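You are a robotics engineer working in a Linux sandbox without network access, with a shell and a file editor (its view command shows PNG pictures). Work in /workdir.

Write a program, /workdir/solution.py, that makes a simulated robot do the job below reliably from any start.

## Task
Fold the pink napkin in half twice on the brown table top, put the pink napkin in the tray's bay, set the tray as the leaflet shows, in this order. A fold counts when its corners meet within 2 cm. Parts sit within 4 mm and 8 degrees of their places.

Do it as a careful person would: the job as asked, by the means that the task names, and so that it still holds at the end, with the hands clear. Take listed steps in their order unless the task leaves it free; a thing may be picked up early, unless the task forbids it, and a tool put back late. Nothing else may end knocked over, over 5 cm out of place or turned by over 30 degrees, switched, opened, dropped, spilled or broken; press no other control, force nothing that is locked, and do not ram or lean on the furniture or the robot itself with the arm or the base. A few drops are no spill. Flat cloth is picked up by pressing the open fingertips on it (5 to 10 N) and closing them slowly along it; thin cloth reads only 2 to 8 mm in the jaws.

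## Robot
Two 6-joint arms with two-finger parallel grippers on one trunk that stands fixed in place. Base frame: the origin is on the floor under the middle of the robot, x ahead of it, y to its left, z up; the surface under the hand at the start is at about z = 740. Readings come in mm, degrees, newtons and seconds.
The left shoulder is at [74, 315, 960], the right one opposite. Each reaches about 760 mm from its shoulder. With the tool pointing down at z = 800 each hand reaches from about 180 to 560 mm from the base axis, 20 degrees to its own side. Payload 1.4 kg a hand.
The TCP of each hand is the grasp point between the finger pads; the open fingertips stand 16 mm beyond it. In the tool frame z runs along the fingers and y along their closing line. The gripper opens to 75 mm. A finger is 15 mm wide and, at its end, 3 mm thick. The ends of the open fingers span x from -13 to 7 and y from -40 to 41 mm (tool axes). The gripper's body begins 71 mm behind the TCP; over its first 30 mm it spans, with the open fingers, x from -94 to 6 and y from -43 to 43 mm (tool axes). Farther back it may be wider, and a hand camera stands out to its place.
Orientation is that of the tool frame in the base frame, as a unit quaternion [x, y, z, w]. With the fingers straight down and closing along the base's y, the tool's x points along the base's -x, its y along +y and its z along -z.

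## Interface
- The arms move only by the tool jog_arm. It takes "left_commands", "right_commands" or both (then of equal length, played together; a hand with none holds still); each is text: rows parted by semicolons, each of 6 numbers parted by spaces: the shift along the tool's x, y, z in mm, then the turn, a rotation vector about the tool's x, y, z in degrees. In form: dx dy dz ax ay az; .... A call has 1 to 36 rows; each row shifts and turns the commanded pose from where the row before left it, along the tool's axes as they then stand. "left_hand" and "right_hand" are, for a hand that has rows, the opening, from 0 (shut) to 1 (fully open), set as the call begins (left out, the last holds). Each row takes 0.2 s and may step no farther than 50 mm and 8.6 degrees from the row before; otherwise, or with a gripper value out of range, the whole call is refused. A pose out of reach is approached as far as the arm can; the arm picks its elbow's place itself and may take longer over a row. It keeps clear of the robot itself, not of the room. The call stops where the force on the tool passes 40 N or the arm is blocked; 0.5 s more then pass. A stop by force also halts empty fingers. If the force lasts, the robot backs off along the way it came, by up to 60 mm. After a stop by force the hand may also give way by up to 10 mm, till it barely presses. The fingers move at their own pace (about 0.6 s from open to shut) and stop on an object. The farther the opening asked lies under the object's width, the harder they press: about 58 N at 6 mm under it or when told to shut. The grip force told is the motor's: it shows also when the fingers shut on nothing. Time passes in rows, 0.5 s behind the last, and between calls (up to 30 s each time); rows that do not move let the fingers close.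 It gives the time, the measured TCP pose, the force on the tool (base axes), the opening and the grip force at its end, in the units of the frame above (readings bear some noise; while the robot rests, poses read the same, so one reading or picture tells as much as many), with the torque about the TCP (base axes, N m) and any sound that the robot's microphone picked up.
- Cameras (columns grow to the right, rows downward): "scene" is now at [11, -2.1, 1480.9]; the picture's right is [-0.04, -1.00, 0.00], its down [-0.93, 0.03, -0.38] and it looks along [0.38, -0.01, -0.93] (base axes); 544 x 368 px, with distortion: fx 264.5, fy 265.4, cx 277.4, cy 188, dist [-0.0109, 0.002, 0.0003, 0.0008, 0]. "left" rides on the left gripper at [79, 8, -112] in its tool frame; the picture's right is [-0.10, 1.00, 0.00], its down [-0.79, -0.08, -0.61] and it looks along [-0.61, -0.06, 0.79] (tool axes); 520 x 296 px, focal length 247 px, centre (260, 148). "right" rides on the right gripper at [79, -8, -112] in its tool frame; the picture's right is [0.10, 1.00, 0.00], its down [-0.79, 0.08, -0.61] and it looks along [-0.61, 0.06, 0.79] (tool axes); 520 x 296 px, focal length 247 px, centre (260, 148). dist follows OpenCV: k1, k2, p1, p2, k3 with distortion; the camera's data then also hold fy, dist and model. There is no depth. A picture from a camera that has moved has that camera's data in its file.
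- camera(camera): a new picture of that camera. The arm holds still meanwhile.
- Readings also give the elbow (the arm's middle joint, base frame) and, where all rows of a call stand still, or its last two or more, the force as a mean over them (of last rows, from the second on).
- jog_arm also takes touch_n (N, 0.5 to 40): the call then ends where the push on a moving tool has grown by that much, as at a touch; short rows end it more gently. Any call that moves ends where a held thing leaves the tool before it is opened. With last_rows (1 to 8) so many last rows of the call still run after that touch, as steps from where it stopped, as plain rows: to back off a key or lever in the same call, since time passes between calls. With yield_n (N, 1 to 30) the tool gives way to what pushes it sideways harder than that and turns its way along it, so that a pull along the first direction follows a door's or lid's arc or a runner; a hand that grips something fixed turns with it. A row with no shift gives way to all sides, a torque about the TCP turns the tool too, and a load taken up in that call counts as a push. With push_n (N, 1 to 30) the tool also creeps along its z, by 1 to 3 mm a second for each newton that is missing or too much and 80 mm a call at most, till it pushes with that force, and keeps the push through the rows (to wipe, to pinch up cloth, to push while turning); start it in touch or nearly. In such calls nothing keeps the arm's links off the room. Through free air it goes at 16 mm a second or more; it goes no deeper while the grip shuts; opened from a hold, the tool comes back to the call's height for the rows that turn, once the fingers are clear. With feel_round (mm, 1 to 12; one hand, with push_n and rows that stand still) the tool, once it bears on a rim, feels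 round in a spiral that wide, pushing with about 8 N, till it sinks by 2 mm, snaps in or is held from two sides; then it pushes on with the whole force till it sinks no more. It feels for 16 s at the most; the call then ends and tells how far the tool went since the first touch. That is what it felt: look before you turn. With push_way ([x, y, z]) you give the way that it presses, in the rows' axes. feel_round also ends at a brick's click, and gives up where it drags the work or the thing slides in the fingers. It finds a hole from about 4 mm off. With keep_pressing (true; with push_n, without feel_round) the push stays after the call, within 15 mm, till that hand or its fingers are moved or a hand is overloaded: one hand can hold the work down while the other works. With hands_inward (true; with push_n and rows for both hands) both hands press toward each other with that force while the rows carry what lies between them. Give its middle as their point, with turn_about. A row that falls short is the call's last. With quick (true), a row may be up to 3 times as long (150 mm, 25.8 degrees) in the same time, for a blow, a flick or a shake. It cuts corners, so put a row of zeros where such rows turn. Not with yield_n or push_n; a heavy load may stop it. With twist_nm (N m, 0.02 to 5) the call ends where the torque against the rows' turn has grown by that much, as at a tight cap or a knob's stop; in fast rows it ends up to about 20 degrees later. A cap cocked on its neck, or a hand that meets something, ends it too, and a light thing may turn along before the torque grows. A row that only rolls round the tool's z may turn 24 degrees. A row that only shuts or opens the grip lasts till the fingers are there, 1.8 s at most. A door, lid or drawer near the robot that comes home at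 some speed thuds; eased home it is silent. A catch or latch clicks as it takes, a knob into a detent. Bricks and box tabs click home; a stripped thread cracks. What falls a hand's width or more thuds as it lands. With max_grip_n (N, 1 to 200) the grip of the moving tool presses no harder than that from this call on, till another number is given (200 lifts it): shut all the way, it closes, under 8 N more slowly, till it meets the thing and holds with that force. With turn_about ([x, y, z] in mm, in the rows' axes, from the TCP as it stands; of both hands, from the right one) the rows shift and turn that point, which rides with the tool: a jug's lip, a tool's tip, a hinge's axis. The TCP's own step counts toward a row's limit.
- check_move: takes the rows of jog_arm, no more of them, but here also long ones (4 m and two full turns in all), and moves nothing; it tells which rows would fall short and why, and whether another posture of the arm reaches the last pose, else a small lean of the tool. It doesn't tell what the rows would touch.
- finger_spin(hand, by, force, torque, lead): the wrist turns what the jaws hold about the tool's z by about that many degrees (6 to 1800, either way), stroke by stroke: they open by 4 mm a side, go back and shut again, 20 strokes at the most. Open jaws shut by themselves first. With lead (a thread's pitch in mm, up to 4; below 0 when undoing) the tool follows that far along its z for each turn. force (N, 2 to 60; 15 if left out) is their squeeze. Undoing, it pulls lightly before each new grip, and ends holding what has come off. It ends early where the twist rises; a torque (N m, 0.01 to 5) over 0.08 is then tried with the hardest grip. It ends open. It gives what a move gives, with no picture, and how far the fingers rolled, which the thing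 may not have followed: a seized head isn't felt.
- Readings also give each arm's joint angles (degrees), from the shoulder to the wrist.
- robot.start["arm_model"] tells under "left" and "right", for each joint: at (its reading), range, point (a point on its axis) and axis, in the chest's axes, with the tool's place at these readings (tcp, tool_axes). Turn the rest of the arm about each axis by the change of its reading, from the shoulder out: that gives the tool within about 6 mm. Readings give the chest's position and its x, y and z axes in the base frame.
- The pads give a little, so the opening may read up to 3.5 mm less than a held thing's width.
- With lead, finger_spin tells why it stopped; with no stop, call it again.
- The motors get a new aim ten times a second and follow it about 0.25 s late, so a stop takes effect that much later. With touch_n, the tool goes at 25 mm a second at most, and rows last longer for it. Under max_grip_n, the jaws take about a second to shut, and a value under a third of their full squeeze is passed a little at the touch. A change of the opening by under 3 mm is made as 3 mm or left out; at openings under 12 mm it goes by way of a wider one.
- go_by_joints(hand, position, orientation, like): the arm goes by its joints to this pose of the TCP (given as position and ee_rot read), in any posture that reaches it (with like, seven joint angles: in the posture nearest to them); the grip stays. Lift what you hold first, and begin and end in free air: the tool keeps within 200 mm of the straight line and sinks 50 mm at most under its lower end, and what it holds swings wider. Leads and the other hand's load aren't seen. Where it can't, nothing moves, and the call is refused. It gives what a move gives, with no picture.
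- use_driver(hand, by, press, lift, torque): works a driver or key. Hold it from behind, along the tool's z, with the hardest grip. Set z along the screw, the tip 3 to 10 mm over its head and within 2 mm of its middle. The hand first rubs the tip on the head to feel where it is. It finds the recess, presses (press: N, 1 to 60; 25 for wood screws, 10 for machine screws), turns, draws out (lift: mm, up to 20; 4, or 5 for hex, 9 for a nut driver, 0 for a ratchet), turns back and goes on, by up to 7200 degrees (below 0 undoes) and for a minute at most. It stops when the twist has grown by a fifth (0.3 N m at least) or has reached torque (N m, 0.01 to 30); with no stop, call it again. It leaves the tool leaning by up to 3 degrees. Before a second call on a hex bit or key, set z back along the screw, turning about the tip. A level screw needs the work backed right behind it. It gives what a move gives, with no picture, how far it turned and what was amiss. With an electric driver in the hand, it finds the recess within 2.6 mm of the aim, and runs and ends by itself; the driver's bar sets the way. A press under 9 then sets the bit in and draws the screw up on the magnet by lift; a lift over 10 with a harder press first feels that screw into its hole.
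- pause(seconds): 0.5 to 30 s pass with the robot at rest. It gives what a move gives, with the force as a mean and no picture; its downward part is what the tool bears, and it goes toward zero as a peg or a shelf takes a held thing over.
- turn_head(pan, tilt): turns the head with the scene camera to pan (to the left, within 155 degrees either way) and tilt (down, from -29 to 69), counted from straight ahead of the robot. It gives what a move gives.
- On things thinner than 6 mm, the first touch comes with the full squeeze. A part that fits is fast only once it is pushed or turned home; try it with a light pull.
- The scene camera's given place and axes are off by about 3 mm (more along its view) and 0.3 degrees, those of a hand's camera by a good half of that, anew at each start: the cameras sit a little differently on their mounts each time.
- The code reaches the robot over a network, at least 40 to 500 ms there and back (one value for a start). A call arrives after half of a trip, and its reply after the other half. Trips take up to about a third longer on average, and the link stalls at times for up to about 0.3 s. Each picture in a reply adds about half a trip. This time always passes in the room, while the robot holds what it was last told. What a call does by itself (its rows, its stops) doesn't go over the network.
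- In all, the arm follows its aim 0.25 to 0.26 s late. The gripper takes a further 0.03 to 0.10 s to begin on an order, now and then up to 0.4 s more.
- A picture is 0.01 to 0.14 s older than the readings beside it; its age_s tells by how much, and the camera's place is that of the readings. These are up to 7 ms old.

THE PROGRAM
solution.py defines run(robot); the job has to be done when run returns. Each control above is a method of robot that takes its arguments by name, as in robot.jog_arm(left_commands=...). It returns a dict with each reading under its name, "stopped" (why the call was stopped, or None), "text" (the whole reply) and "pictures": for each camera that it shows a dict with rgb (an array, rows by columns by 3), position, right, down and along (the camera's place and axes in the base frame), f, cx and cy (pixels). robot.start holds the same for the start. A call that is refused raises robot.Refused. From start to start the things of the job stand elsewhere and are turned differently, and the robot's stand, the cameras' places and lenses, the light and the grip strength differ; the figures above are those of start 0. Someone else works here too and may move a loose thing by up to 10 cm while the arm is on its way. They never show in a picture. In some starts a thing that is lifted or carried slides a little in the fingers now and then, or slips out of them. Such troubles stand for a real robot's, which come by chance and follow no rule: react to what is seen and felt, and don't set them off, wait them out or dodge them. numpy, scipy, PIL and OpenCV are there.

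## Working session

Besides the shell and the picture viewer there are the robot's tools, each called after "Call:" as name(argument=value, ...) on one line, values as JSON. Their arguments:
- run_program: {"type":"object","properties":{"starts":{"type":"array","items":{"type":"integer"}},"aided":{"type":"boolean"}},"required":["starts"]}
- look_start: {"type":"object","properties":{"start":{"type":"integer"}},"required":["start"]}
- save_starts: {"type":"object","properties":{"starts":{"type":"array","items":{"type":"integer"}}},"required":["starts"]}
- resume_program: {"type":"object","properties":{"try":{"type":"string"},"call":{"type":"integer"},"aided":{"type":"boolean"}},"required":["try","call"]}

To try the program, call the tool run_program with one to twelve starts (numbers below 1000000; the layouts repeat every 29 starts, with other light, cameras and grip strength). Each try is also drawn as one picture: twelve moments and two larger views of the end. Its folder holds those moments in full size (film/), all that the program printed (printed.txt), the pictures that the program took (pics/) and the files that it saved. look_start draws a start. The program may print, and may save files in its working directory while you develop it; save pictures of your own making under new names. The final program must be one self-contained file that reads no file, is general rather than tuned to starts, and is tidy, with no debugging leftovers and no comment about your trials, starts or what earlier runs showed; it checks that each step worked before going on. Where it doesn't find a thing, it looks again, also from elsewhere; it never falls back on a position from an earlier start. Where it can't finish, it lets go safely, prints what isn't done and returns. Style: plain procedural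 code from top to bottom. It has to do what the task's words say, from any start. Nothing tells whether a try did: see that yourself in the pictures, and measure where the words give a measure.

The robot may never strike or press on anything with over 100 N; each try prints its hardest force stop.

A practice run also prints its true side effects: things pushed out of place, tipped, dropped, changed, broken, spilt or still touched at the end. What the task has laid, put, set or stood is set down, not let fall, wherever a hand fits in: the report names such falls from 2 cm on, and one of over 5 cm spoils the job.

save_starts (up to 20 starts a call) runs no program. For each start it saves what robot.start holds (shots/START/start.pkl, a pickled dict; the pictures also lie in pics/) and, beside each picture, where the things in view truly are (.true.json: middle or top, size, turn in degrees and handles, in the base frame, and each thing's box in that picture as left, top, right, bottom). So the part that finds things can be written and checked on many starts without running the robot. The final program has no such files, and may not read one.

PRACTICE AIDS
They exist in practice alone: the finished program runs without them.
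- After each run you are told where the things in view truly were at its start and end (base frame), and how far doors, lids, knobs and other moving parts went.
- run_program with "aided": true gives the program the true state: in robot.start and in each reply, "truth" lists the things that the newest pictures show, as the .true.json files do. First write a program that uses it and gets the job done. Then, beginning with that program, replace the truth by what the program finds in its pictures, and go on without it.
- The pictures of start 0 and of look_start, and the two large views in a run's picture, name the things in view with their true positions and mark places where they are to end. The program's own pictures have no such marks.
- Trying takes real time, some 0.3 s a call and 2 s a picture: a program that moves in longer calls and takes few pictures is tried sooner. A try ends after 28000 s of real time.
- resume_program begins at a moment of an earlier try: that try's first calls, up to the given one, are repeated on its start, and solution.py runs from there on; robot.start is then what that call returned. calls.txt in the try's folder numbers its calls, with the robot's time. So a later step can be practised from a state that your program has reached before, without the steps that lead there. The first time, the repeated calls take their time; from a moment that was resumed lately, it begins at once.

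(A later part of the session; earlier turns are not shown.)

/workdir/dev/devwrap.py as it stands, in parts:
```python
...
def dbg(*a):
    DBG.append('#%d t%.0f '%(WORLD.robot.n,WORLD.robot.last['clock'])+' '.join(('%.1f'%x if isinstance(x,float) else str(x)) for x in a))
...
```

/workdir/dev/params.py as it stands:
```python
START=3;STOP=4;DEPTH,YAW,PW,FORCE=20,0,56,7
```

```bash
cd /workdir/dev; cat > t53.py <<'E'
import glob,re,sys,numpy as np
def nums(s): return [float(x) for x in re.findall(r'-?\d+\.?\d*',re.sub(r'c\d(-c\d)?','',s))]
print('run     |endx pit lean| widths | hang c3 c2-c1 | NAP1 c3 c1x c2-c1 top | yaw depth | pinch c3x c2x | NAP2 c3 c2-c1 z0 top')
for d in sorted(sum((glob.glob('../runs/'+g) for g in sys.argv[1:]),[])):
    L=[l.split(' ',2)[2] for l in open(d+'/dbg.txt').read().split('\n') if l.count(' ')>2]
    def last(tag,end):
        e=[i for i,l in enumerate(L) if l.startswith(end)]
        if not e: return None
        c=[l for l in L[:e[0]+1] if l.startswith(tag+' ')]
        return nums(c[-1][len(tag):]) if c else None
    a,h,n1,ln,p,n2,la=last('pinched','NAP1'),last('hang','NAP1'),last('NAP1','NAP1'),last('line','NAP2'),last('pinched','NAP2'),last('NAP2','NAP2'),last('lay','NAP1')
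    if not n2 or len(n2)<13 or len(n1)<13: continue
    bad='BAD' if max(abs(n2[3]),abs(n2[9]))>8 or abs(n2[4]+5)>6 or abs(n2[10]+10)>6 else ''
    print('%s %3s|%3d %3d %2d|%.1f %.1f|%3d %3d %3d %3d|%4d %3d %3d %4d %3d t%2d|%4.1f %3d|%4d %4d|%3d %3d %3d %3d z%d t%d %s'%(d[9:11],d[17:],la[0],la[3],la[5],a[-2],a[-1],h[3],h[4],h[9],h[10],n1[3],n1[4],n1[6],n1[9],n1[10],n1[12],ln[2],ln[4],p[3],p[9],n2[3],n2[4],n2[9],n2[10],n2[2]-740,n2[12],bad))
E
python3 t53.py '066_*' '068_*' '069_*' '070_*'
```

```text
run     |endx pit lean| widths | hang c3 c2-c1 | NAP1 c3 c1x c2-c1 top | yaw depth | pinch c3x c2x | NAP2 c3 c2-c1 z0 top
66 116|520   0  0|2.3 2.3| 10  13  24   4|-187  17   2 -212  10 t17|-3.6 261|-135 -176| -3  -8  -6 -10 z2 t16 
66 117|520   0  0|1.8 2.2| -4  -5  -1 -12|-216  19 -30 -220  16 t16|-5.6 267|-174 -183|-31  -7 -30  -6 z1 t15 BAD
66 119|519   0  0|8.7 2.2| 39  15  -1  12|-211   9 -11 -221   8 t15|-3.1 268|-167 -189| -1  -8  -3  -6 z2 t13 
66 121|520   0  0|2.2 2.2| 29 -19   6  -3|-216 -14  14 -217 -18 t16| 2.5 268|-176 -183|-13 -30  -3  -7 z1 t13 BAD
66 130|589 -25  0|1.9 2.2|  1  -1  16 -20|-206 -13   3 -199 -17 t16| 1.8 261|-155 -165|  9 -11   2 -14 z1 t14 BAD
66 131|520   0  0|1.8 2.1| -6  12  -1   8|-188  23   1 -213  16 t18|-4.1 262|-151 -179| 10  -1  -3  -7 z3 t15 BAD
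66 135|520  -6  0|1.9 2.4|  3  -3  17  -2|-219  -2  -3 -217  -8 t16|-0.0 269|-181 -184|  2  -5  -2  -8 z2 t13 
66 138|593   0  0|2.2 1.9| 11  -6   9 -14|-214 -15  10 -211 -20 t17| 2.1 270|-180 -154|  1  -8  -6 -15 z1 t15 
66 142|520   0  0|2.0 2.0| 12 -11  25 -12|-215   0  -5 -215  -5 t16|-0.6 269|-175 -181|-30 -10   0  -8 z10 t20 BAD
68 145|520   0  0|2.4 1.9| 23  -3  13  -7|-216  -1  -6 -218  -6 t18|-0.4 269|-176 -184| -1  -5  -2 -11 z2 t14 
68 146|520   0  0|2.4 1.9|-39 -20  24  28|-180  24 -22 -210  35 t25|-9.8 261|-141 -168|  7  -8   9 -13 z2 t26 BAD
68 148|519   0  0|1.7 2.3| 21  -1  10  13|-178  23  -1 -214  19 t17|-1.4 238|-128 -148|-15  24  36  10 z2 t24 BAD
68 150|520   0  0|1.9 2.2| 23  -7   6  -7|-217 -11  13 -219 -14 t15| 3.7 232|-139 -143| 94  11 136   7 z1 t18 BAD
68 152|541   0  0|1.8 2.2| 37  13  23   4|-195  16  -4 -217  12 t17|-4.0 266|-153 -188|  5  -5  -1 -11 z2 t15 
68 155|537  -6  0|2.2 1.9|  1 -13  18   0|-217  -3  -2 -215  -8 t16| 0.6 269|-178 -184| -2  -5  -3  -9 z2 t13 
68 159|589 -25  0|1.8 2.2|  4  10  18  -5|-205  10  -2 -221   5 t19|-2.5 267|-172 -187|  3  -5   0 -10 z4 t15 
68 164|519  -6  0|2.2 1.8| -1  -5  25  -4|-217  -5   0 -215  -9 t17| 0.7 269|-180 -186| -2  -5  -3  -7 z2 t13 
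68 167|585   0  0|2.0 2.0| 14 -17   0   3|-215  -5 -12 -205 -13 t16| 0.0 270|-176 -177| -2  -4  -4  -9 z2 t15 
68 171|520   0  0|2.3 2.3| 25  -7  35  -9|-217   2  -6 -219  -1 t15|-0.7 268|-177 -183|  2  -5  -2 -11 z2 t15 
68 173|597  -6  0|2.2 2.2| 11  -3  32  -8|-218 -18  13 -212 -23 t17| 4.2 269|-179 -182|  1  -3   1 -10 z1 t15 
69   0|520   0  0|2.2 1.8| 21  -9  11   2|-217  -6  -7 -209 -10 t17| 1.0 267|-174 -181| -1  -5  -3 -10 z2 t14 
69  12|589  -6  0|1.6 2.3| 13   0   9  -8|-215  -3   4 -217  -7 t16| 1.0 271|-177 -185|  7  -3  -1 -11 z5 t15 
69 146|519   0  0|1.9 1.9|  7  10  23   8|-184  13  11 -212   4 t17|-1.6 260|-140 -180| -3  -6  -4  -9 z2 t15 
69 148|519   0  0|2.3 2.0| 15   0  14  13|-185  18   5 -218  15 t16|-4.7 261|-138 -180| -1  -5  -2 -10 z2 t14 
69 150|520   0  0|1.8 2.2|-30 -15   9  -4|-216 -12  12 -216 -15 t16| 2.8 271|-174 -185| -2  -4  -1  -8 z2 t14 
69 155|537   0  0|2.2 2.2| 15 -12  19  -5|-214   2  -4 -218  -2 t16|-0.0 268|-173 -185| -3  -3  -4  -9 z2 t13 
69 160|520   0  0|1.7 1.7| -9   0   5  -1|-208   7  -3 -218   3 t28|-1.0 170| -52   28|125  -9 194  -2 z13 t17 BAD
69 164|520  -6  0|2.2 1.8| 27  -7  21  -3|-219  -8   0 -214 -12 t17| 1.5 269|-180 -183| -1  -5  -3  -9 z2 t13 
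69  18|589 -25  0|1.7 2.3| 19  -8   3 -16|-214  -3  -8 -211  -7 t19|-0.7 263|-182 -178|  2  -8  -3 -13 z3 t14 
69   2|541   0  0|2.2 2.2| 16  -3  19 -10|-214   1  -1 -219  -5 t16|-0.6 269|-177 -185|  1  -5  -2 -10 z2 t15 
69  20|544   0  0|2.2 1.8| 15  -4  19  -8|-218 -12   7 -214 -16 t17| 2.7 270|-177 -183| -1  -4  -1  -9 z2 t14 
69   4|588   0  0|2.0 2.0| 19   0  24  -6|-214   7 -10 -219   2 t16|-1.9 270|-176 -186|  1  -3  -2 -10 z1 t15 
70 180|589   0  0|2.3 1.8| -3  -4  24  -9|-219 -14   7 -212 -16 t17| 3.1 271|-176 -183|  0  -4  -1  -9 z1 t14 
70 181|541   0  0|2.2 2.0|  9  -2  29  -6|-214  -4   2 -216  -9 t16| 0.2 271|-177 -184|  0  -5  -1 -12 z2 t15 
70 182|585   0  0|1.8 2.1| 16  -4  20  -9|-212  -2   4 -216  -8 t16| 0.7 268|-176 -186|  2  -4  -2 -11 z1 t15 
70 183|545  -6  0|2.1 2.1| -3  -9  16  -6|-220  -4  -3 -218  -8 t16| 0.2 270|-179 -184|  0  -3  -1  -8 z6 t15 
70 185|520   0  0|2.3 2.2| 23  -3  20   0|-217  -2  -1 -221  -5 t16|-0.7 271|-177 -187| -1  -6  -2 -10 z2 t15 
70 187|541  -6  0|2.2 2.2| 29   3  13  -3|-210   4  -8 -219   2 t16|-2.9 267|-176 -186| -3  -5  -4  -8 z2 t14 
70 188|589 -14 30|1.4 2.2| 31 -11  26 -13|-208   3   2 -218  -1 t25|-0.7 268|-155 -187|-33  11  -1   7 z1 t16 BAD
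70 190|596   0  0|1.9 2.4|  1   1  21  -6|-209   3   0 -220  -2 t16|-1.6 269|-178 -185|  2  -5  -1 -10 z1 t15 
70 191|520  -6  0|1.6 1.9|  5   4  12 -13|-214   1  -8 -214  -5 t17|-1.3 271|-178 -186|  3  -5  -2 -12 z4 t15 
70 195|588   0  0|2.2 1.8|  6  -6  23 -14|-218 -25  19 -210 -26 t17| 5.6 269|-177 -178|  1  -4  -1 -10 z2 t15 
70 196|593   0  0|2.3 1.9|  5 -10  15  -8|-222 -20  -2 -202 -24 t15| 4.3 270|-183 -144|  1 -10 -13 -17 z1 t15 BAD
```

```bash
cd /workdir/dev; ls; wc -l src/*.py; cat build.sh exp.sh; cat x41.py
```

```text
a.py
b.py
boxcal.py
build.sh
cal.pkl
cal.py
cal2.py
data.py
devwrap.py
e1.py
e2.py
e3.py
e4.py
e5.py
e6.py
e7.py
ef.py
exp.sh
g_left.png
g_right.png
head.py
ins.sh
kin.py
kin0.py
lg.py
lib.py
m.png
mont.py
none.py
off.py
old_40_napkin.py
ortho.py
params.py
partsdev.py
pick.py
see.sh
src
src_065
src_066
src_068
src_069
t.py
t10.py
t11.py
t12.py
t13.py
t14.py
t2.py
t20.py
t21.py
t22.py
t23.py
t24.py
t25.py
t26.py
t27.py
t28.py
t29.py
t3.py
t4.py
t40.py
t41.py
t42.py
t43.py
t44.py
t45.py
t46.py
t47.py
t48.py
t49.py
t5.py
t50.py
t51.py
t52.py
t53.py
t6.py
t7.py
t8.py
t9.py
t_cal.py
t_cal2.py
t_gap.py
t_k.py
t_k2.py
tab.py
x1.py
x10.py
x10h.py
x11.py
x12.py
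x13.py
x14.py
x15.py
x16.py
x16h.py
x17.py
x18.py
x19.py
x2.py
x20.py
x21.py
x21h.py
x22h.py
x23h.py
x24.py
x25.py
x26.py
x27.py
x3.py
x30.py
x31.py
x32.py
x33.py
x4.py
x40.py
x41.py
x5.py
x6.py
x7.py
x8.py
x9.py
   296 src/10_core.py
   207 src/20_plan.py
   195 src/30_vision.py
   123 src/34_find.py
   110 src/36_things.py
   196 src/38_survey.py
   447 src/40_napkin.py
   485 src/50_parts.py
   109 src/60_main.py
  2168 total
#!/bin/bash
# build.sh            -> final
# [CK="glob of checkpoints"] build.sh dev [exp]  -> with the logging wrapper (and an experiment)
cd /workdir/dev
cat src/*.py > lib.py
if [ "$1" = dev ]; then shift
  { cat lib.py; echo "CK=["; if [ -n "$CK" ]; then (cd ../runs; for f in $CK; do echo "'$(base64 -w0 $f)',"; done); fi; echo "]"; cat devwrap.py "$@"; } > ../solution.py
else grep -v '# DEV$' lib.py > ../solution.py; fi
python3 -m py_compile ../solution.py
#!/bin/bash
# exp.sh "ck glob" script "python lines"
cd /workdir/dev; echo "$3" > params.py; CK="$1" ./build.sh dev $2 params.py
def put_napkin_in_bay():
    outline = find_napkin()
    find_tray_again(look('scene'))
    frame = flat_pose(outline.mean(0), heading(WORLD.tray[:3, 0]))
    local = carried(inv(frame), outline)
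    near, far = (edge_at(local, X, way) for way in (-1, 1))
    crease = frame @ shift(sure((near + far) / 2, edge_at(local, Y, -1, near + 50, far - 50), 0))
    r4('before')
    grip = crease @ tip_pose([0, DEPTH, 3], YAW, 0)
    approach('right', grip, PW, 35)
    pinch({'right': grip}, FORCE)
    look('right')
    goal = WORLD.tray @ shift([BAY_X, -85, TRAY_FLOOR + 6]) @ inv(crease) @ grip
    follow({'right': drag_path(tool('right'), goal)})
    r4('there')
    draw_off(PW, {'right': (12 * UP, 60 * UP)})
    look('right')
    WORLD.bay_top = 36.0
```

```bash
cd /workdir/dev; cat src/10_core.py src/20_plan.py
```

```text
"""Fold the napkin twice, lay it in the tray's bay, then set the tray as the leaflet shows.

Lengths are in mm and angles in degrees. A pose is a 4 x 4 matrix in the base frame.
"""
from itertools import product
from types import SimpleNamespace as Record

import cv2
import numpy as np
from numpy.linalg import inv, norm
from scipy.ndimage import gaussian_filter1d, map_coordinates, maximum_filter1d
from scipy.optimize import least_squares
from scipy.spatial.transform import Rotation

TABLE = 740.0
SIDE = {'left': 1, 'right': -1}
OTHER = {'left': 'right', 'right': 'left'}
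X, Y, Z = 0, 1, 2
UP = np.array([0.0, 0.0, 1.0])
JAWS = 75.0
FINGERTIP = np.array([0.0, 0.0, 16.0])
CAMERA = np.array([79.0, 0.0, -112.0])
JOINT_STIFFNESS = np.array([1.4, 1.4, 1.4, 0.19, 0.19, 0.19])  # N m a degree
JOINT_RANGE = np.array([[-148, 173], [-88, 118], [22, 175], [-88, 88], [2, 178], [-118, 118]])

ARM = {}
WORLD = Record(things=[], wood={}, bay_top=20.0, surveyed=False)


class Mishap(Exception):
    """A step has gone wrong."""


class Crowded(Mishap):
    """A step cannot be planned for lack of room."""


# ---------------------------------------------------------------- poses

def shift(by):
    by = np.asarray(by, float)
    pose = np.zeros(by.shape[:-1] + (4, 4)) + np.eye(4)
    pose[..., :3, 3] = by
    return pose


def turn(axis, angle):
    angle = np.radians(angle)
    i, j = (axis + 1) % 3, (axis + 2) % 3
    pose = np.zeros(np.shape(angle) + (4, 4)) + np.eye(4)
    pose[..., i, i] = pose[..., j, j] = np.cos(angle)
    pose[..., j, i] = np.sin(angle)
    pose[..., i, j] = -np.sin(angle)
    return pose


def step_pose(step):
    """The pose of a shift and a rotation vector."""
    pose = shift(step[..., :3])
    pose[..., :3, :3] = Rotation.from_rotvec(np.radians(step[..., 3:])).as_matrix()
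    return pose


def pose_step(pose):
    return np.r_[pose[:3, 3], np.degrees(Rotation.from_matrix(pose[:3, :3]).as_rotvec())]


def tool_pose(point, yaw, pitch, roll=0.0):
    """Fingers down, then swung forward by pitch toward the heading yaw."""
    return shift(point) @ turn(Z, yaw) @ turn(Y, 180 - np.asarray(pitch)) @ turn(Z, roll)


def place_of(pose):
    return pose[..., :3, 3]


def carried(pose, points):
    return points @ np.swapaxes(pose[..., :3, :3], -1, -2) + pose[..., None, :3, 3]


def raised(pose, height):
    return shift(height * UP) @ pose


def heading(vector):
    return np.degrees(np.arctan2(vector[..., 1], vector[..., 0]))


def level(angle):
    angle = np.radians(angle)
    return np.stack([np.cos(angle), np.sin(angle), 0 * angle], -1)


def unit(vector):
    return vector / (norm(vector, axis=-1, keepdims=True) + 1e-9)


def line(start, end, pace=28.0, count=None):
    """Poses from start (left out) to end, pace mm or a fifth as many degrees apart."""
    step = pose_step(inv(start) @ end)
    count = count or int(max(norm(step[:3]), 5 * norm(step[3:])) / pace) + 1
    return start @ step_pose(np.outer(np.arange(1, count + 1) / count, step))


def lines(poses, pace=28.0):
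    return np.concatenate([line(a, b, pace) for a, b in zip(poses, poses[1:])])


# ---------------------------------------------------------------- kinematics

def root(hand):
    return np.array([60.0, 300.0 * SIDE[hand], 960.0])


def chain(hand, joints):
    """Poses of elbow, wrist, knuckle and tool."""
    side, q = SIDE[hand], np.moveaxis(joints, -1, 0)
    shoulder = shift(root(hand)) @ turn(Z, -side * q[0]) @ shift([20, 0, 0])
    elbow = shoulder @ turn(Y, q[1]) @ shift([0, 0, 264])
    wrist = elbow @ turn(Y, q[2] - 90) @ shift([245, 0, 60])
    knuckle = wrist @ turn(Y, q[3]) @ shift([74, 0, 0])
    flange = knuckle @ turn(Z, side * (q[4] - 90)) @ turn(X, -side * q[5])
    return elbow, wrist, knuckle, flange @ shift([166.3, 0, -44]) @ turn(Y, 90)


def joints_for(hand, pose):
    """Joint angles of a tool pose; out of reach, the elbow's angle leaves its range."""
    side = SIDE[hand]
    knuckle = place_of(pose @ shift([-44, 0, -166.3])) - root(hand)
    yaw = heading(knuckle)
    flange = turn(Z, -yaw) @ pose @ turn(Y, -90)
    swing = np.degrees(np.arcsin(np.clip(flange[..., 1, 0], -1, 1)))
    dip = np.arctan2(-flange[..., 2, 0], flange[..., 0, 0])
    roll = np.degrees(np.arctan2(-flange[..., 1, 2], flange[..., 1, 1]))
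    out = norm(knuckle[..., :2], axis=-1) - 20 - 74 * np.cos(dip)
    up = knuckle[..., 2] + 74 * np.sin(dip)
    upper, fore, span = 264.0, np.hypot(245, 60), np.hypot(out, up)
    lift = np.arccos(np.clip((upper ** 2 + span ** 2 - fore ** 2) / (2 * upper * span), -1, 1))
    bend = np.arccos(np.clip((span ** 2 - upper ** 2 - fore ** 2) / (2 * upper * fore), -1, 1))
    shoulder = np.degrees(np.arctan2(out, up) - lift)
    elbow = np.degrees(bend + np.arctan2(60, 245))
    wrist = np.degrees(dip) - shoulder - elbow + 90
    return np.stack([-side * yaw, shoulder, elbow, wrist, 90 + side * swing, -side * roll], -1)


def motor_angles(hand, pose):
    """What the motors read when the tool truly has this pose."""
    errors = ARM[hand].errors
    return joints_for(hand, shift(-errors[6:9]) @ pose) - errors[:6]


def true_pose(hand, joints, errors):
    return shift(errors[6:9]) @ chain(hand, joints + errors[:6])[-1]


def leeway(hand, pose):
    """The least angle that a joint has left to its limit."""
    joints = motor_angles(hand, pose)
    return np.minimum(joints - JOINT_RANGE[:, 0], JOINT_RANGE[:, 1] - joints).min(-1)


def bearing(hand, point):
    return heading(np.asarray(point) - root(hand))


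def tool(hand):
    return true_pose(hand, ARM[hand].joints, ARM[hand].errors)


# ---------------------------------------------------------------- motion

def start_arms(reply):
    """errors: joint offsets, shift of the arm's root and shift of its camera on the mount.

    goal is the pose last wanted, and aim the pose commanded for it. The joints trail that by sag,
    and by play against their way. push is the force that the hand is to exert.
    """
    for hand in SIDE:
        ARM[hand] = Record(errors=np.zeros(12), sag=np.zeros(6), way=np.zeros(6), push=np.zeros(3),
                           load=None, play=np.array([0.25, 0.7, 0.5, 0.45, 0.45, 0.3]))
    take_readings(reply)
    for hand, arm in ARM.items():
        arm.aim = arm.goal = chain(hand, arm.joints)[-1]


def take_readings(reply):
    for hand, arm in ARM.items():
        pose = shift(reply[hand + '_position'])
        pose[:3, :3] = Rotation.from_quat(reply[hand + '_ee_rot']).as_matrix()
        arm.joints = joints_for(hand, pose)
        arm.width = reply[hand + '_gripper_width']
        arm.squeeze = reply[hand + '_grasp_force']
        arm.force = np.array(reply[hand + '_ft_force'])
    return reply


def jog(rows, **options):
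    for hand, steps in rows.items():
        options[hand + '_commands'] = ';'.join(' '.join('%.3f' % v for v in row) for row in steps)
    return take_readings(WORLD.robot.jog_arm(**options))


def lead_for(hand, joints, force):
    """How far the soft joints must be led for the load's foot or the fingertips to push with this force."""
    end = ARM[hand].load.pose if ARM[hand].load else shift(FINGERTIP)
    places = place_of(chain(hand, joints + 0.01 * np.eye(7, 6))[-1] @ end)
    return (places[:6] - places[6]) @ force / np.radians(10) / JOINT_STIFFNESS


def rows_for(hand, poses, onward):
    """Rows that take the tool through these poses, leading each joint by what it trails.

    The way of each joint counts from where it is or, going onward, from its last goal.
    """
    arm, rows = ARM[hand], []
    before = motor_angles(hand, arm.goal) if onward else arm.joints
    arm.goal = poses[-1]
    for joints in motor_angles(hand, poses):
        arm.way = np.where(abs(joints - before) > 0.03, np.sign(joints - before), arm.way)
        lead = arm.sag + arm.play * arm.way + lead_for(hand, joints, arm.push)
        step = pose_step(inv(arm.aim) @ chain(hand, joints + lead)[-1])
        step = (step / max(1, norm(step[:3]) / 49, norm(step[3:]) / 8.4)).round(3)
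        arm.aim = arm.aim @ step_pose(step)
        rows.append(step)
        before = joints
    return rows


def follow(paths, free=True, onward=False, **options):
    """Play a path for each hand. In free air, learn how far the joints trail."""
    count = max(len(path) for path in paths.values()) + 1
    paths = {hand: np.array(path)[np.minimum(np.arange(count), len(path) - 1)]
             for hand, path in paths.items()}
    for part in np.array_split(np.arange(count), (count + 35) // 36):
        reply = jog({hand: rows_for(hand, path[part], onward) for hand, path in paths.items()}, **options)
        short = 'out of reach' in reply['text']
        for hand in paths:
            arm = ARM[hand]
            if reply['stopped']:
                arm.aim = chain(hand, arm.joints)[-1]
            elif short:
                dbg('SHORT', [l for l in reply['text'].split('\n') if 'out of reach' in l])  # DEV
                renew_aim(hand)
        for arm in ARM.values():
            if arm.load and not holds_load(arm):
                raise Mishap('the %s has slipped out' % arm.load.kind)
        if reply['stopped'] and (free or 'left the tool' in reply['stopped']):
            raise Mishap(reply['stopped'])
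        if reply['stopped'] or short:
            return False
    for hand, path in paths.items():
        arm = ARM[hand]
        miss = np.clip(motor_angles(hand, path[-1]) - arm.joints, -2, 2) * free
        arm.sag = np.clip(arm.sag + 0.8 * miss, -5, 5)
        arm.play = np.clip(arm.play + 0.2 * np.clip(miss, -0.5, 0.5) * arm.way, 0.1, 1.3)
    return True


def holds_load(arm):
    return arm.width > max(1.5, 0.4 * arm.load.width)


def settle(goals, within=1.0):
    """Correct the hands until they read their goals."""
    for _ in range(4):
        misses = {hand: pose_step(inv(goal) @ tool(hand)) for hand, goal in goals.items()}
        off = {hand: [goals[hand]] for hand, miss in misses.items()
               if max(norm(miss[:3]), 2.5 * norm(miss[3:])) > within}
        if not off or not follow(off):
            return


def glide(hand, goal, pace=28.0, within=None, **options):
    """Go straight to a pose."""
    done = follow({hand: line(tool(hand), goal, pace)}, **options)
    if done and within:
        settle({hand: goal}, within)
    return done


def open_to(hand, width, rows=3, **options):
    jog({hand: np.zeros((rows, 6))}, **{hand + '_hand': float(np.clip(width / JAWS, 0, 1))}, **options)


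def renew_aim(hand):
    """Calls that press or stop change the commanded pose; set it anew, in free air."""
    arm = ARM[hand]
    aim = chain(hand, arm.joints)[-1]
    try:
        take_readings(WORLD.robot.go_by_joints(
            hand=hand, position=place_of(aim).tolist(), like=np.insert(arm.joints, 2, 0).tolist(),
            orientation=Rotation.from_matrix(aim[:3, :3]).as_quat().tolist()))
    except WORLD.robot.Refused:
        return
    arm.aim, arm.sag = aim, np.zeros(6)


# ---------------------------------------------------------------- shapes and free space

# The round things as (height, radius) from the foot up.
PROFILE = {
    'flute': [(0, 19), (20, 19), (65, 22.5), (85, 22.5), (118, 20.5)],
    'sleeve': [(0, 30.3), (44, 30.3)],
    'bottle': [(0, 26), (95, 26), (130, 15.5), (146, 12.7), (168, 12.3), (171, 13.6), (184, 13.6)],
    'vase': [(0, 16), (48, 16), (70, 7.7), (84, 9.2)],
    'rose': [(0, 2.7), (100, 2.7), (108, 16.5), (116, 11)],
    'block': [(0, 39), (43, 39)],
}
# A finger's sections as (z, least x, thickness) in the tool frame.
FINGER = np.array([(16, -9, 3), (4, -17, 4.5), (-8, -27, 7), (-20, -40, 11), (-32, -55, 16),
                   (-44, -74, 22), (-56, -88, 24), (-68, -88, 24)], float)
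# Middles of the balls that make up the wrist, in the knuckle's frame.
KNUCKLE = np.array([(-37, 0, 0), (-37, 0, 45), (0, 0, 35), (0, 0, 60)], float)
TABLE_HALF = np.array([370.0, 640.0])
# In the tray's frame, whose origin lies on the table under its middle.
TRAY_HALF, TRAY_FLOOR = np.array([140.0, 132.0]), 8.0
RAIL_FRONT, RAIL_TOP = 63.7, 28.0
HOLE_X = 101.9
HOLES = {'left flute': (102.0, 19.7), 'sleeve': (32.0, 30.7), 'vase': (-39.05, 16.73),
         'right flute': (-102.0, 19.7)}


def height_of(kind):
    return PROFILE[kind][-1][0]


def radius_at(kind, height):
    return np.interp(height, *np.transpose(PROFILE[kind]))


def finger_points(width, side):
    return np.array([(x, side * (width / 2 + out), z) for z, least, thick in FINGER
                     for x in np.linspace(least, 6, int((6 - least) / 16) + 2)
                     for out in (0, thick)])


def hand_balls(width):
    """The gripper with its camera as balls (x, y, z, radius) in the tool frame."""
    balls = [(*point, 0) for side in (1, -1) for point in finger_points(width, side)]
    balls += [(x, y, -76, 14) for x in (-80, -56, -32, -8) for y in (-32, -11, 11, 32)]
    balls += [(-44, 0, z, 34) for z in (-105, -135)] + [(-44, 0, -166, 45)]
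    balls += [(x, 0, -132, 9) for x in (0, 20, 40, 60)]
    balls += [(x, y, z, 11) for x, z in ((77, -127), (94, -114), (98, -120), (82, -133))
              for y in (-20, 0, 20)]
    return np.array(balls, float)


def load_balls(load):
    """What the hand holds as balls in the tool frame."""
    heights = np.linspace(0, height_of(load.kind), int(height_of(load.kind) / 20) + 2)
    points = [radius_at(load.kind, z) * level(angle) + z * UP
              for z in heights for angle in range(0, 360, 36)]
    return np.c_[carried(load.pose, np.array(points)), np.zeros(len(points))]


def gap_to_thing(thing, points):
    local = (points - place_of(thing.pose)) @ thing.pose[:3, :3]
    along = local[..., 2]
    aside = np.hypot(local[..., 0], local[..., 1]) - radius_at(thing.kind, along)
    beyond = np.maximum(-along, along - height_of(thing.kind))
    return np.where((aside > 0) & (beyond > 0), np.hypot(aside, beyond), np.maximum(aside, beyond))


def gap_to_box(pose, low, high, points):
    local = (points - place_of(pose)) @ pose[:3, :3]
    return np.maximum(low - local, local - high).max(-1)


def gap_to_edge(points):
    """How far points lie within the table's top."""
    return (TABLE_HALF - abs(points[..., :2] - WORLD.table[:2])).min(-1)


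def ground_at(points):
    """How high over the table a thing rests at these points."""
    local = carried(inv(WORLD.tray), points)
    on_tray = (abs(local[..., :2]) < TRAY_HALF).all(-1)
    return on_tray * np.where(local[..., 0] > RAIL_FRONT, RAIL_TOP, WORLD.bay_top / 2)


def gap_to_fittings(points):
    """Distance to the robot's base plate, the leaflet and the tray."""
    gaps = [gap_to_box(np.eye(4), [-200, -430, 850], [160, 430, 872], points),
            gap_to_box(WORLD.leaflet @ turn(Y, 36), [0, -215, -20], [200, 215, 335], points),
            gap_to_box(WORLD.tray, [*-TRAY_HALF, -9], [RAIL_FRONT, TRAY_HALF[1], WORLD.bay_top], points),
            gap_to_box(WORLD.tray, [RAIL_FRONT, -TRAY_HALF[1], -9], [*TRAY_HALF, RAIL_TOP], points)]
    return np.min(gaps, 0)


def body_points(hand, poses, width, load=None):
    """Middles and radii of the balls that make up hand, load and forearm at each pose."""
    balls = hand_balls(width)
    if load is not None:
        balls = np.vstack([balls, load_balls(load)])
    elbow, wrist, knuckle, _ = chain(hand, joints_for(hand, poses))
    forearm = np.stack([place_of(wrist + share * (elbow - wrist)) for share in (0, 0.2, 0.4, 0.7)], -2)
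    links = [carried(poses, balls[:, :3]), forearm, carried(knuckle, KNUCKLE)]
    return np.concatenate(links, -2), np.r_[balls[:, 3], np.full(4 + len(KNUCKLE), 43)]


def gap_between(first, second):
    """The least distance between two sets of balls."""
    (points, radii), (others, other_radii) = ((p[..., r > 0, :], r[r > 0]) for p, r in (first, second))
    spans = norm(points[..., :, None, :] - others[..., None, :, :], axis=-1)
    return (spans - radii[:, None] - other_radii).min((-1, -2))


def clearance(hand, poses, width=JAWS, load=None, but=(), table=0.0, fittings=0.0, other=None, slack=2):
    """Room around the arm at each pose. The table and the fittings count as that much farther.

    The other hand stands where it is, or at the poses given.
    """
    points, radii = body_points(hand, poses, width, load)
    gaps = [points[..., 2] - TABLE + table, gap_to_fittings(points) + fittings]
    gaps += [gap_to_thing(thing, points) for thing in WORLD.things
             if not any(thing is one for one in but)]
    room = (np.min(gaps, 0) - radii).min(-1)
    elbow = place_of(chain(hand, joints_for(hand, poses))[0])
    upper_arm = root(hand) + np.array([[0, -60], [0, 0], [0.2, 0], [0.4, 0], [0.6, 0]]) @ np.stack([elbow - root(hand), 0 * elbow + UP], -2)
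    room = np.minimum(room, gap_between((points[..., :-8, :], radii[:-8]), (upper_arm, np.full(5, 58))))
    other = tool(OTHER[hand]) if other is None else other
    if norm(place_of(poses) - place_of(other), axis=-1).min(initial=999) < 500:
        room = np.minimum(room, gap_between((points, radii), body_points(OTHER[hand], other, width)))
    return np.where(leeway(hand, poses) > slack, room, -99)


def route(hand, goal, room):
    """The shortest way, keeping low with a load, that leaves this much room."""
    arm, start = ARM[hand], tool(hand)
    ends = place_of(np.array([start, goal]))
    end_room = clearance(hand, np.array([start, goal]), arm.width, arm.load, table=12, slack=-99)
    end_room = np.maximum(end_room, [-40, -8]) - 2
    rng, slack = np.random.default_rng(len(WORLD.things)), min(2, leeway(hand, start) - 1)
    ways = [(0, [start, goal])]
    for spread in rng.uniform(0, 1, 1500):
        top = ends[:, 2].min() + rng.uniform(0, 300) * spread ** 0.5
        way = [start]
        for share, pose in zip((0, 0.5, 1), (start, line(start, goal, count=2)[0], goal)):
            point = place_of(pose) + rng.normal(0, (130 if share == 0.5 else 35) * spread, 3)
            point[2] = max(top, place_of(pose)[2])
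            if arm.load is None and share != 0.5:
                pose = pose @ turn(Y, rng.normal(0, 25 * spread)) @ turn(Z, rng.normal(0, 25 * spread))
            way.append(shift(point - place_of(pose)) @ pose)
        way.append(goal)
        length = norm(np.diff(place_of(np.array(way)), axis=0), axis=1).sum()
        ways.append((length + 150 * spread + (4 * (top - ends[:, 2].min()) if arm.load else 0), way))
    for _, way in sorted(ways, key=lambda entry: entry[0]):
        if leeway(hand, np.array(way[1:])).min() < slack:
            continue
        path = lines(way, 16)
        from_ends = norm(place_of(path)[:, None] - ends, axis=-1)
        need = end_room + 0.12 * from_ends + np.clip(-10 - end_room, 0, 0.4 * from_ends)
        need = np.minimum(room, need.min(1))
        if all((clearance(hand, path[k::4], arm.width, arm.load, table=12, slack=slack) >= need[k::4]).all()
               for k in range(min(4, len(path)))):
            return way
    return None


def travel(hand, goal, within=None, rooms=(25, 15, 8), **options):
    """Go to a pose around all that stands on the table, if there is a way."""
    for room in rooms:
        way = route(hand, goal, room)
        if way:
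            follow({hand: lines(way, 18 if ARM[hand].load else 32)}, **options)
            if within:
                settle({hand: goal}, within)
            return True
    return False


def reach_for(hand, goal, within=2.0, **options):
    if not travel(hand, goal, within, **options):
        raise Mishap('the %s hand finds no way' % hand)


def parking_pose(hand):
    return tool_pose([230, 480 * SIDE[hand], 1020], 45 * SIDE[hand], 20)


def park(hand):
    """Take the hand up and out of the head camera's view."""
    if norm(place_of(tool(hand) - parking_pose(hand))) > 30:
        reach_for(hand, parking_pose(hand), None, rooms=(25, 15, 8, 0, -8))
        renew_aim(hand)


def park_both():
    for hand in sorted(SIDE, key=lambda hand: -tool(hand)[2, 3]):
        park(hand)


def rise_from_start():
    """Before anything is known: straight up, then aside, high above the table."""
    ways = {}
    for hand in SIDE:
        start = tool(hand)
        high = tool_pose([*place_of(start)[:2], 1025], bearing(hand, place_of(start)) / 2, 20)
        ways[hand] = lines([start, high, parking_pose(hand)])
    follow(ways, left_hand=1.0, right_hand=1.0)
    for hand in SIDE:
        renew_aim(hand)
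```

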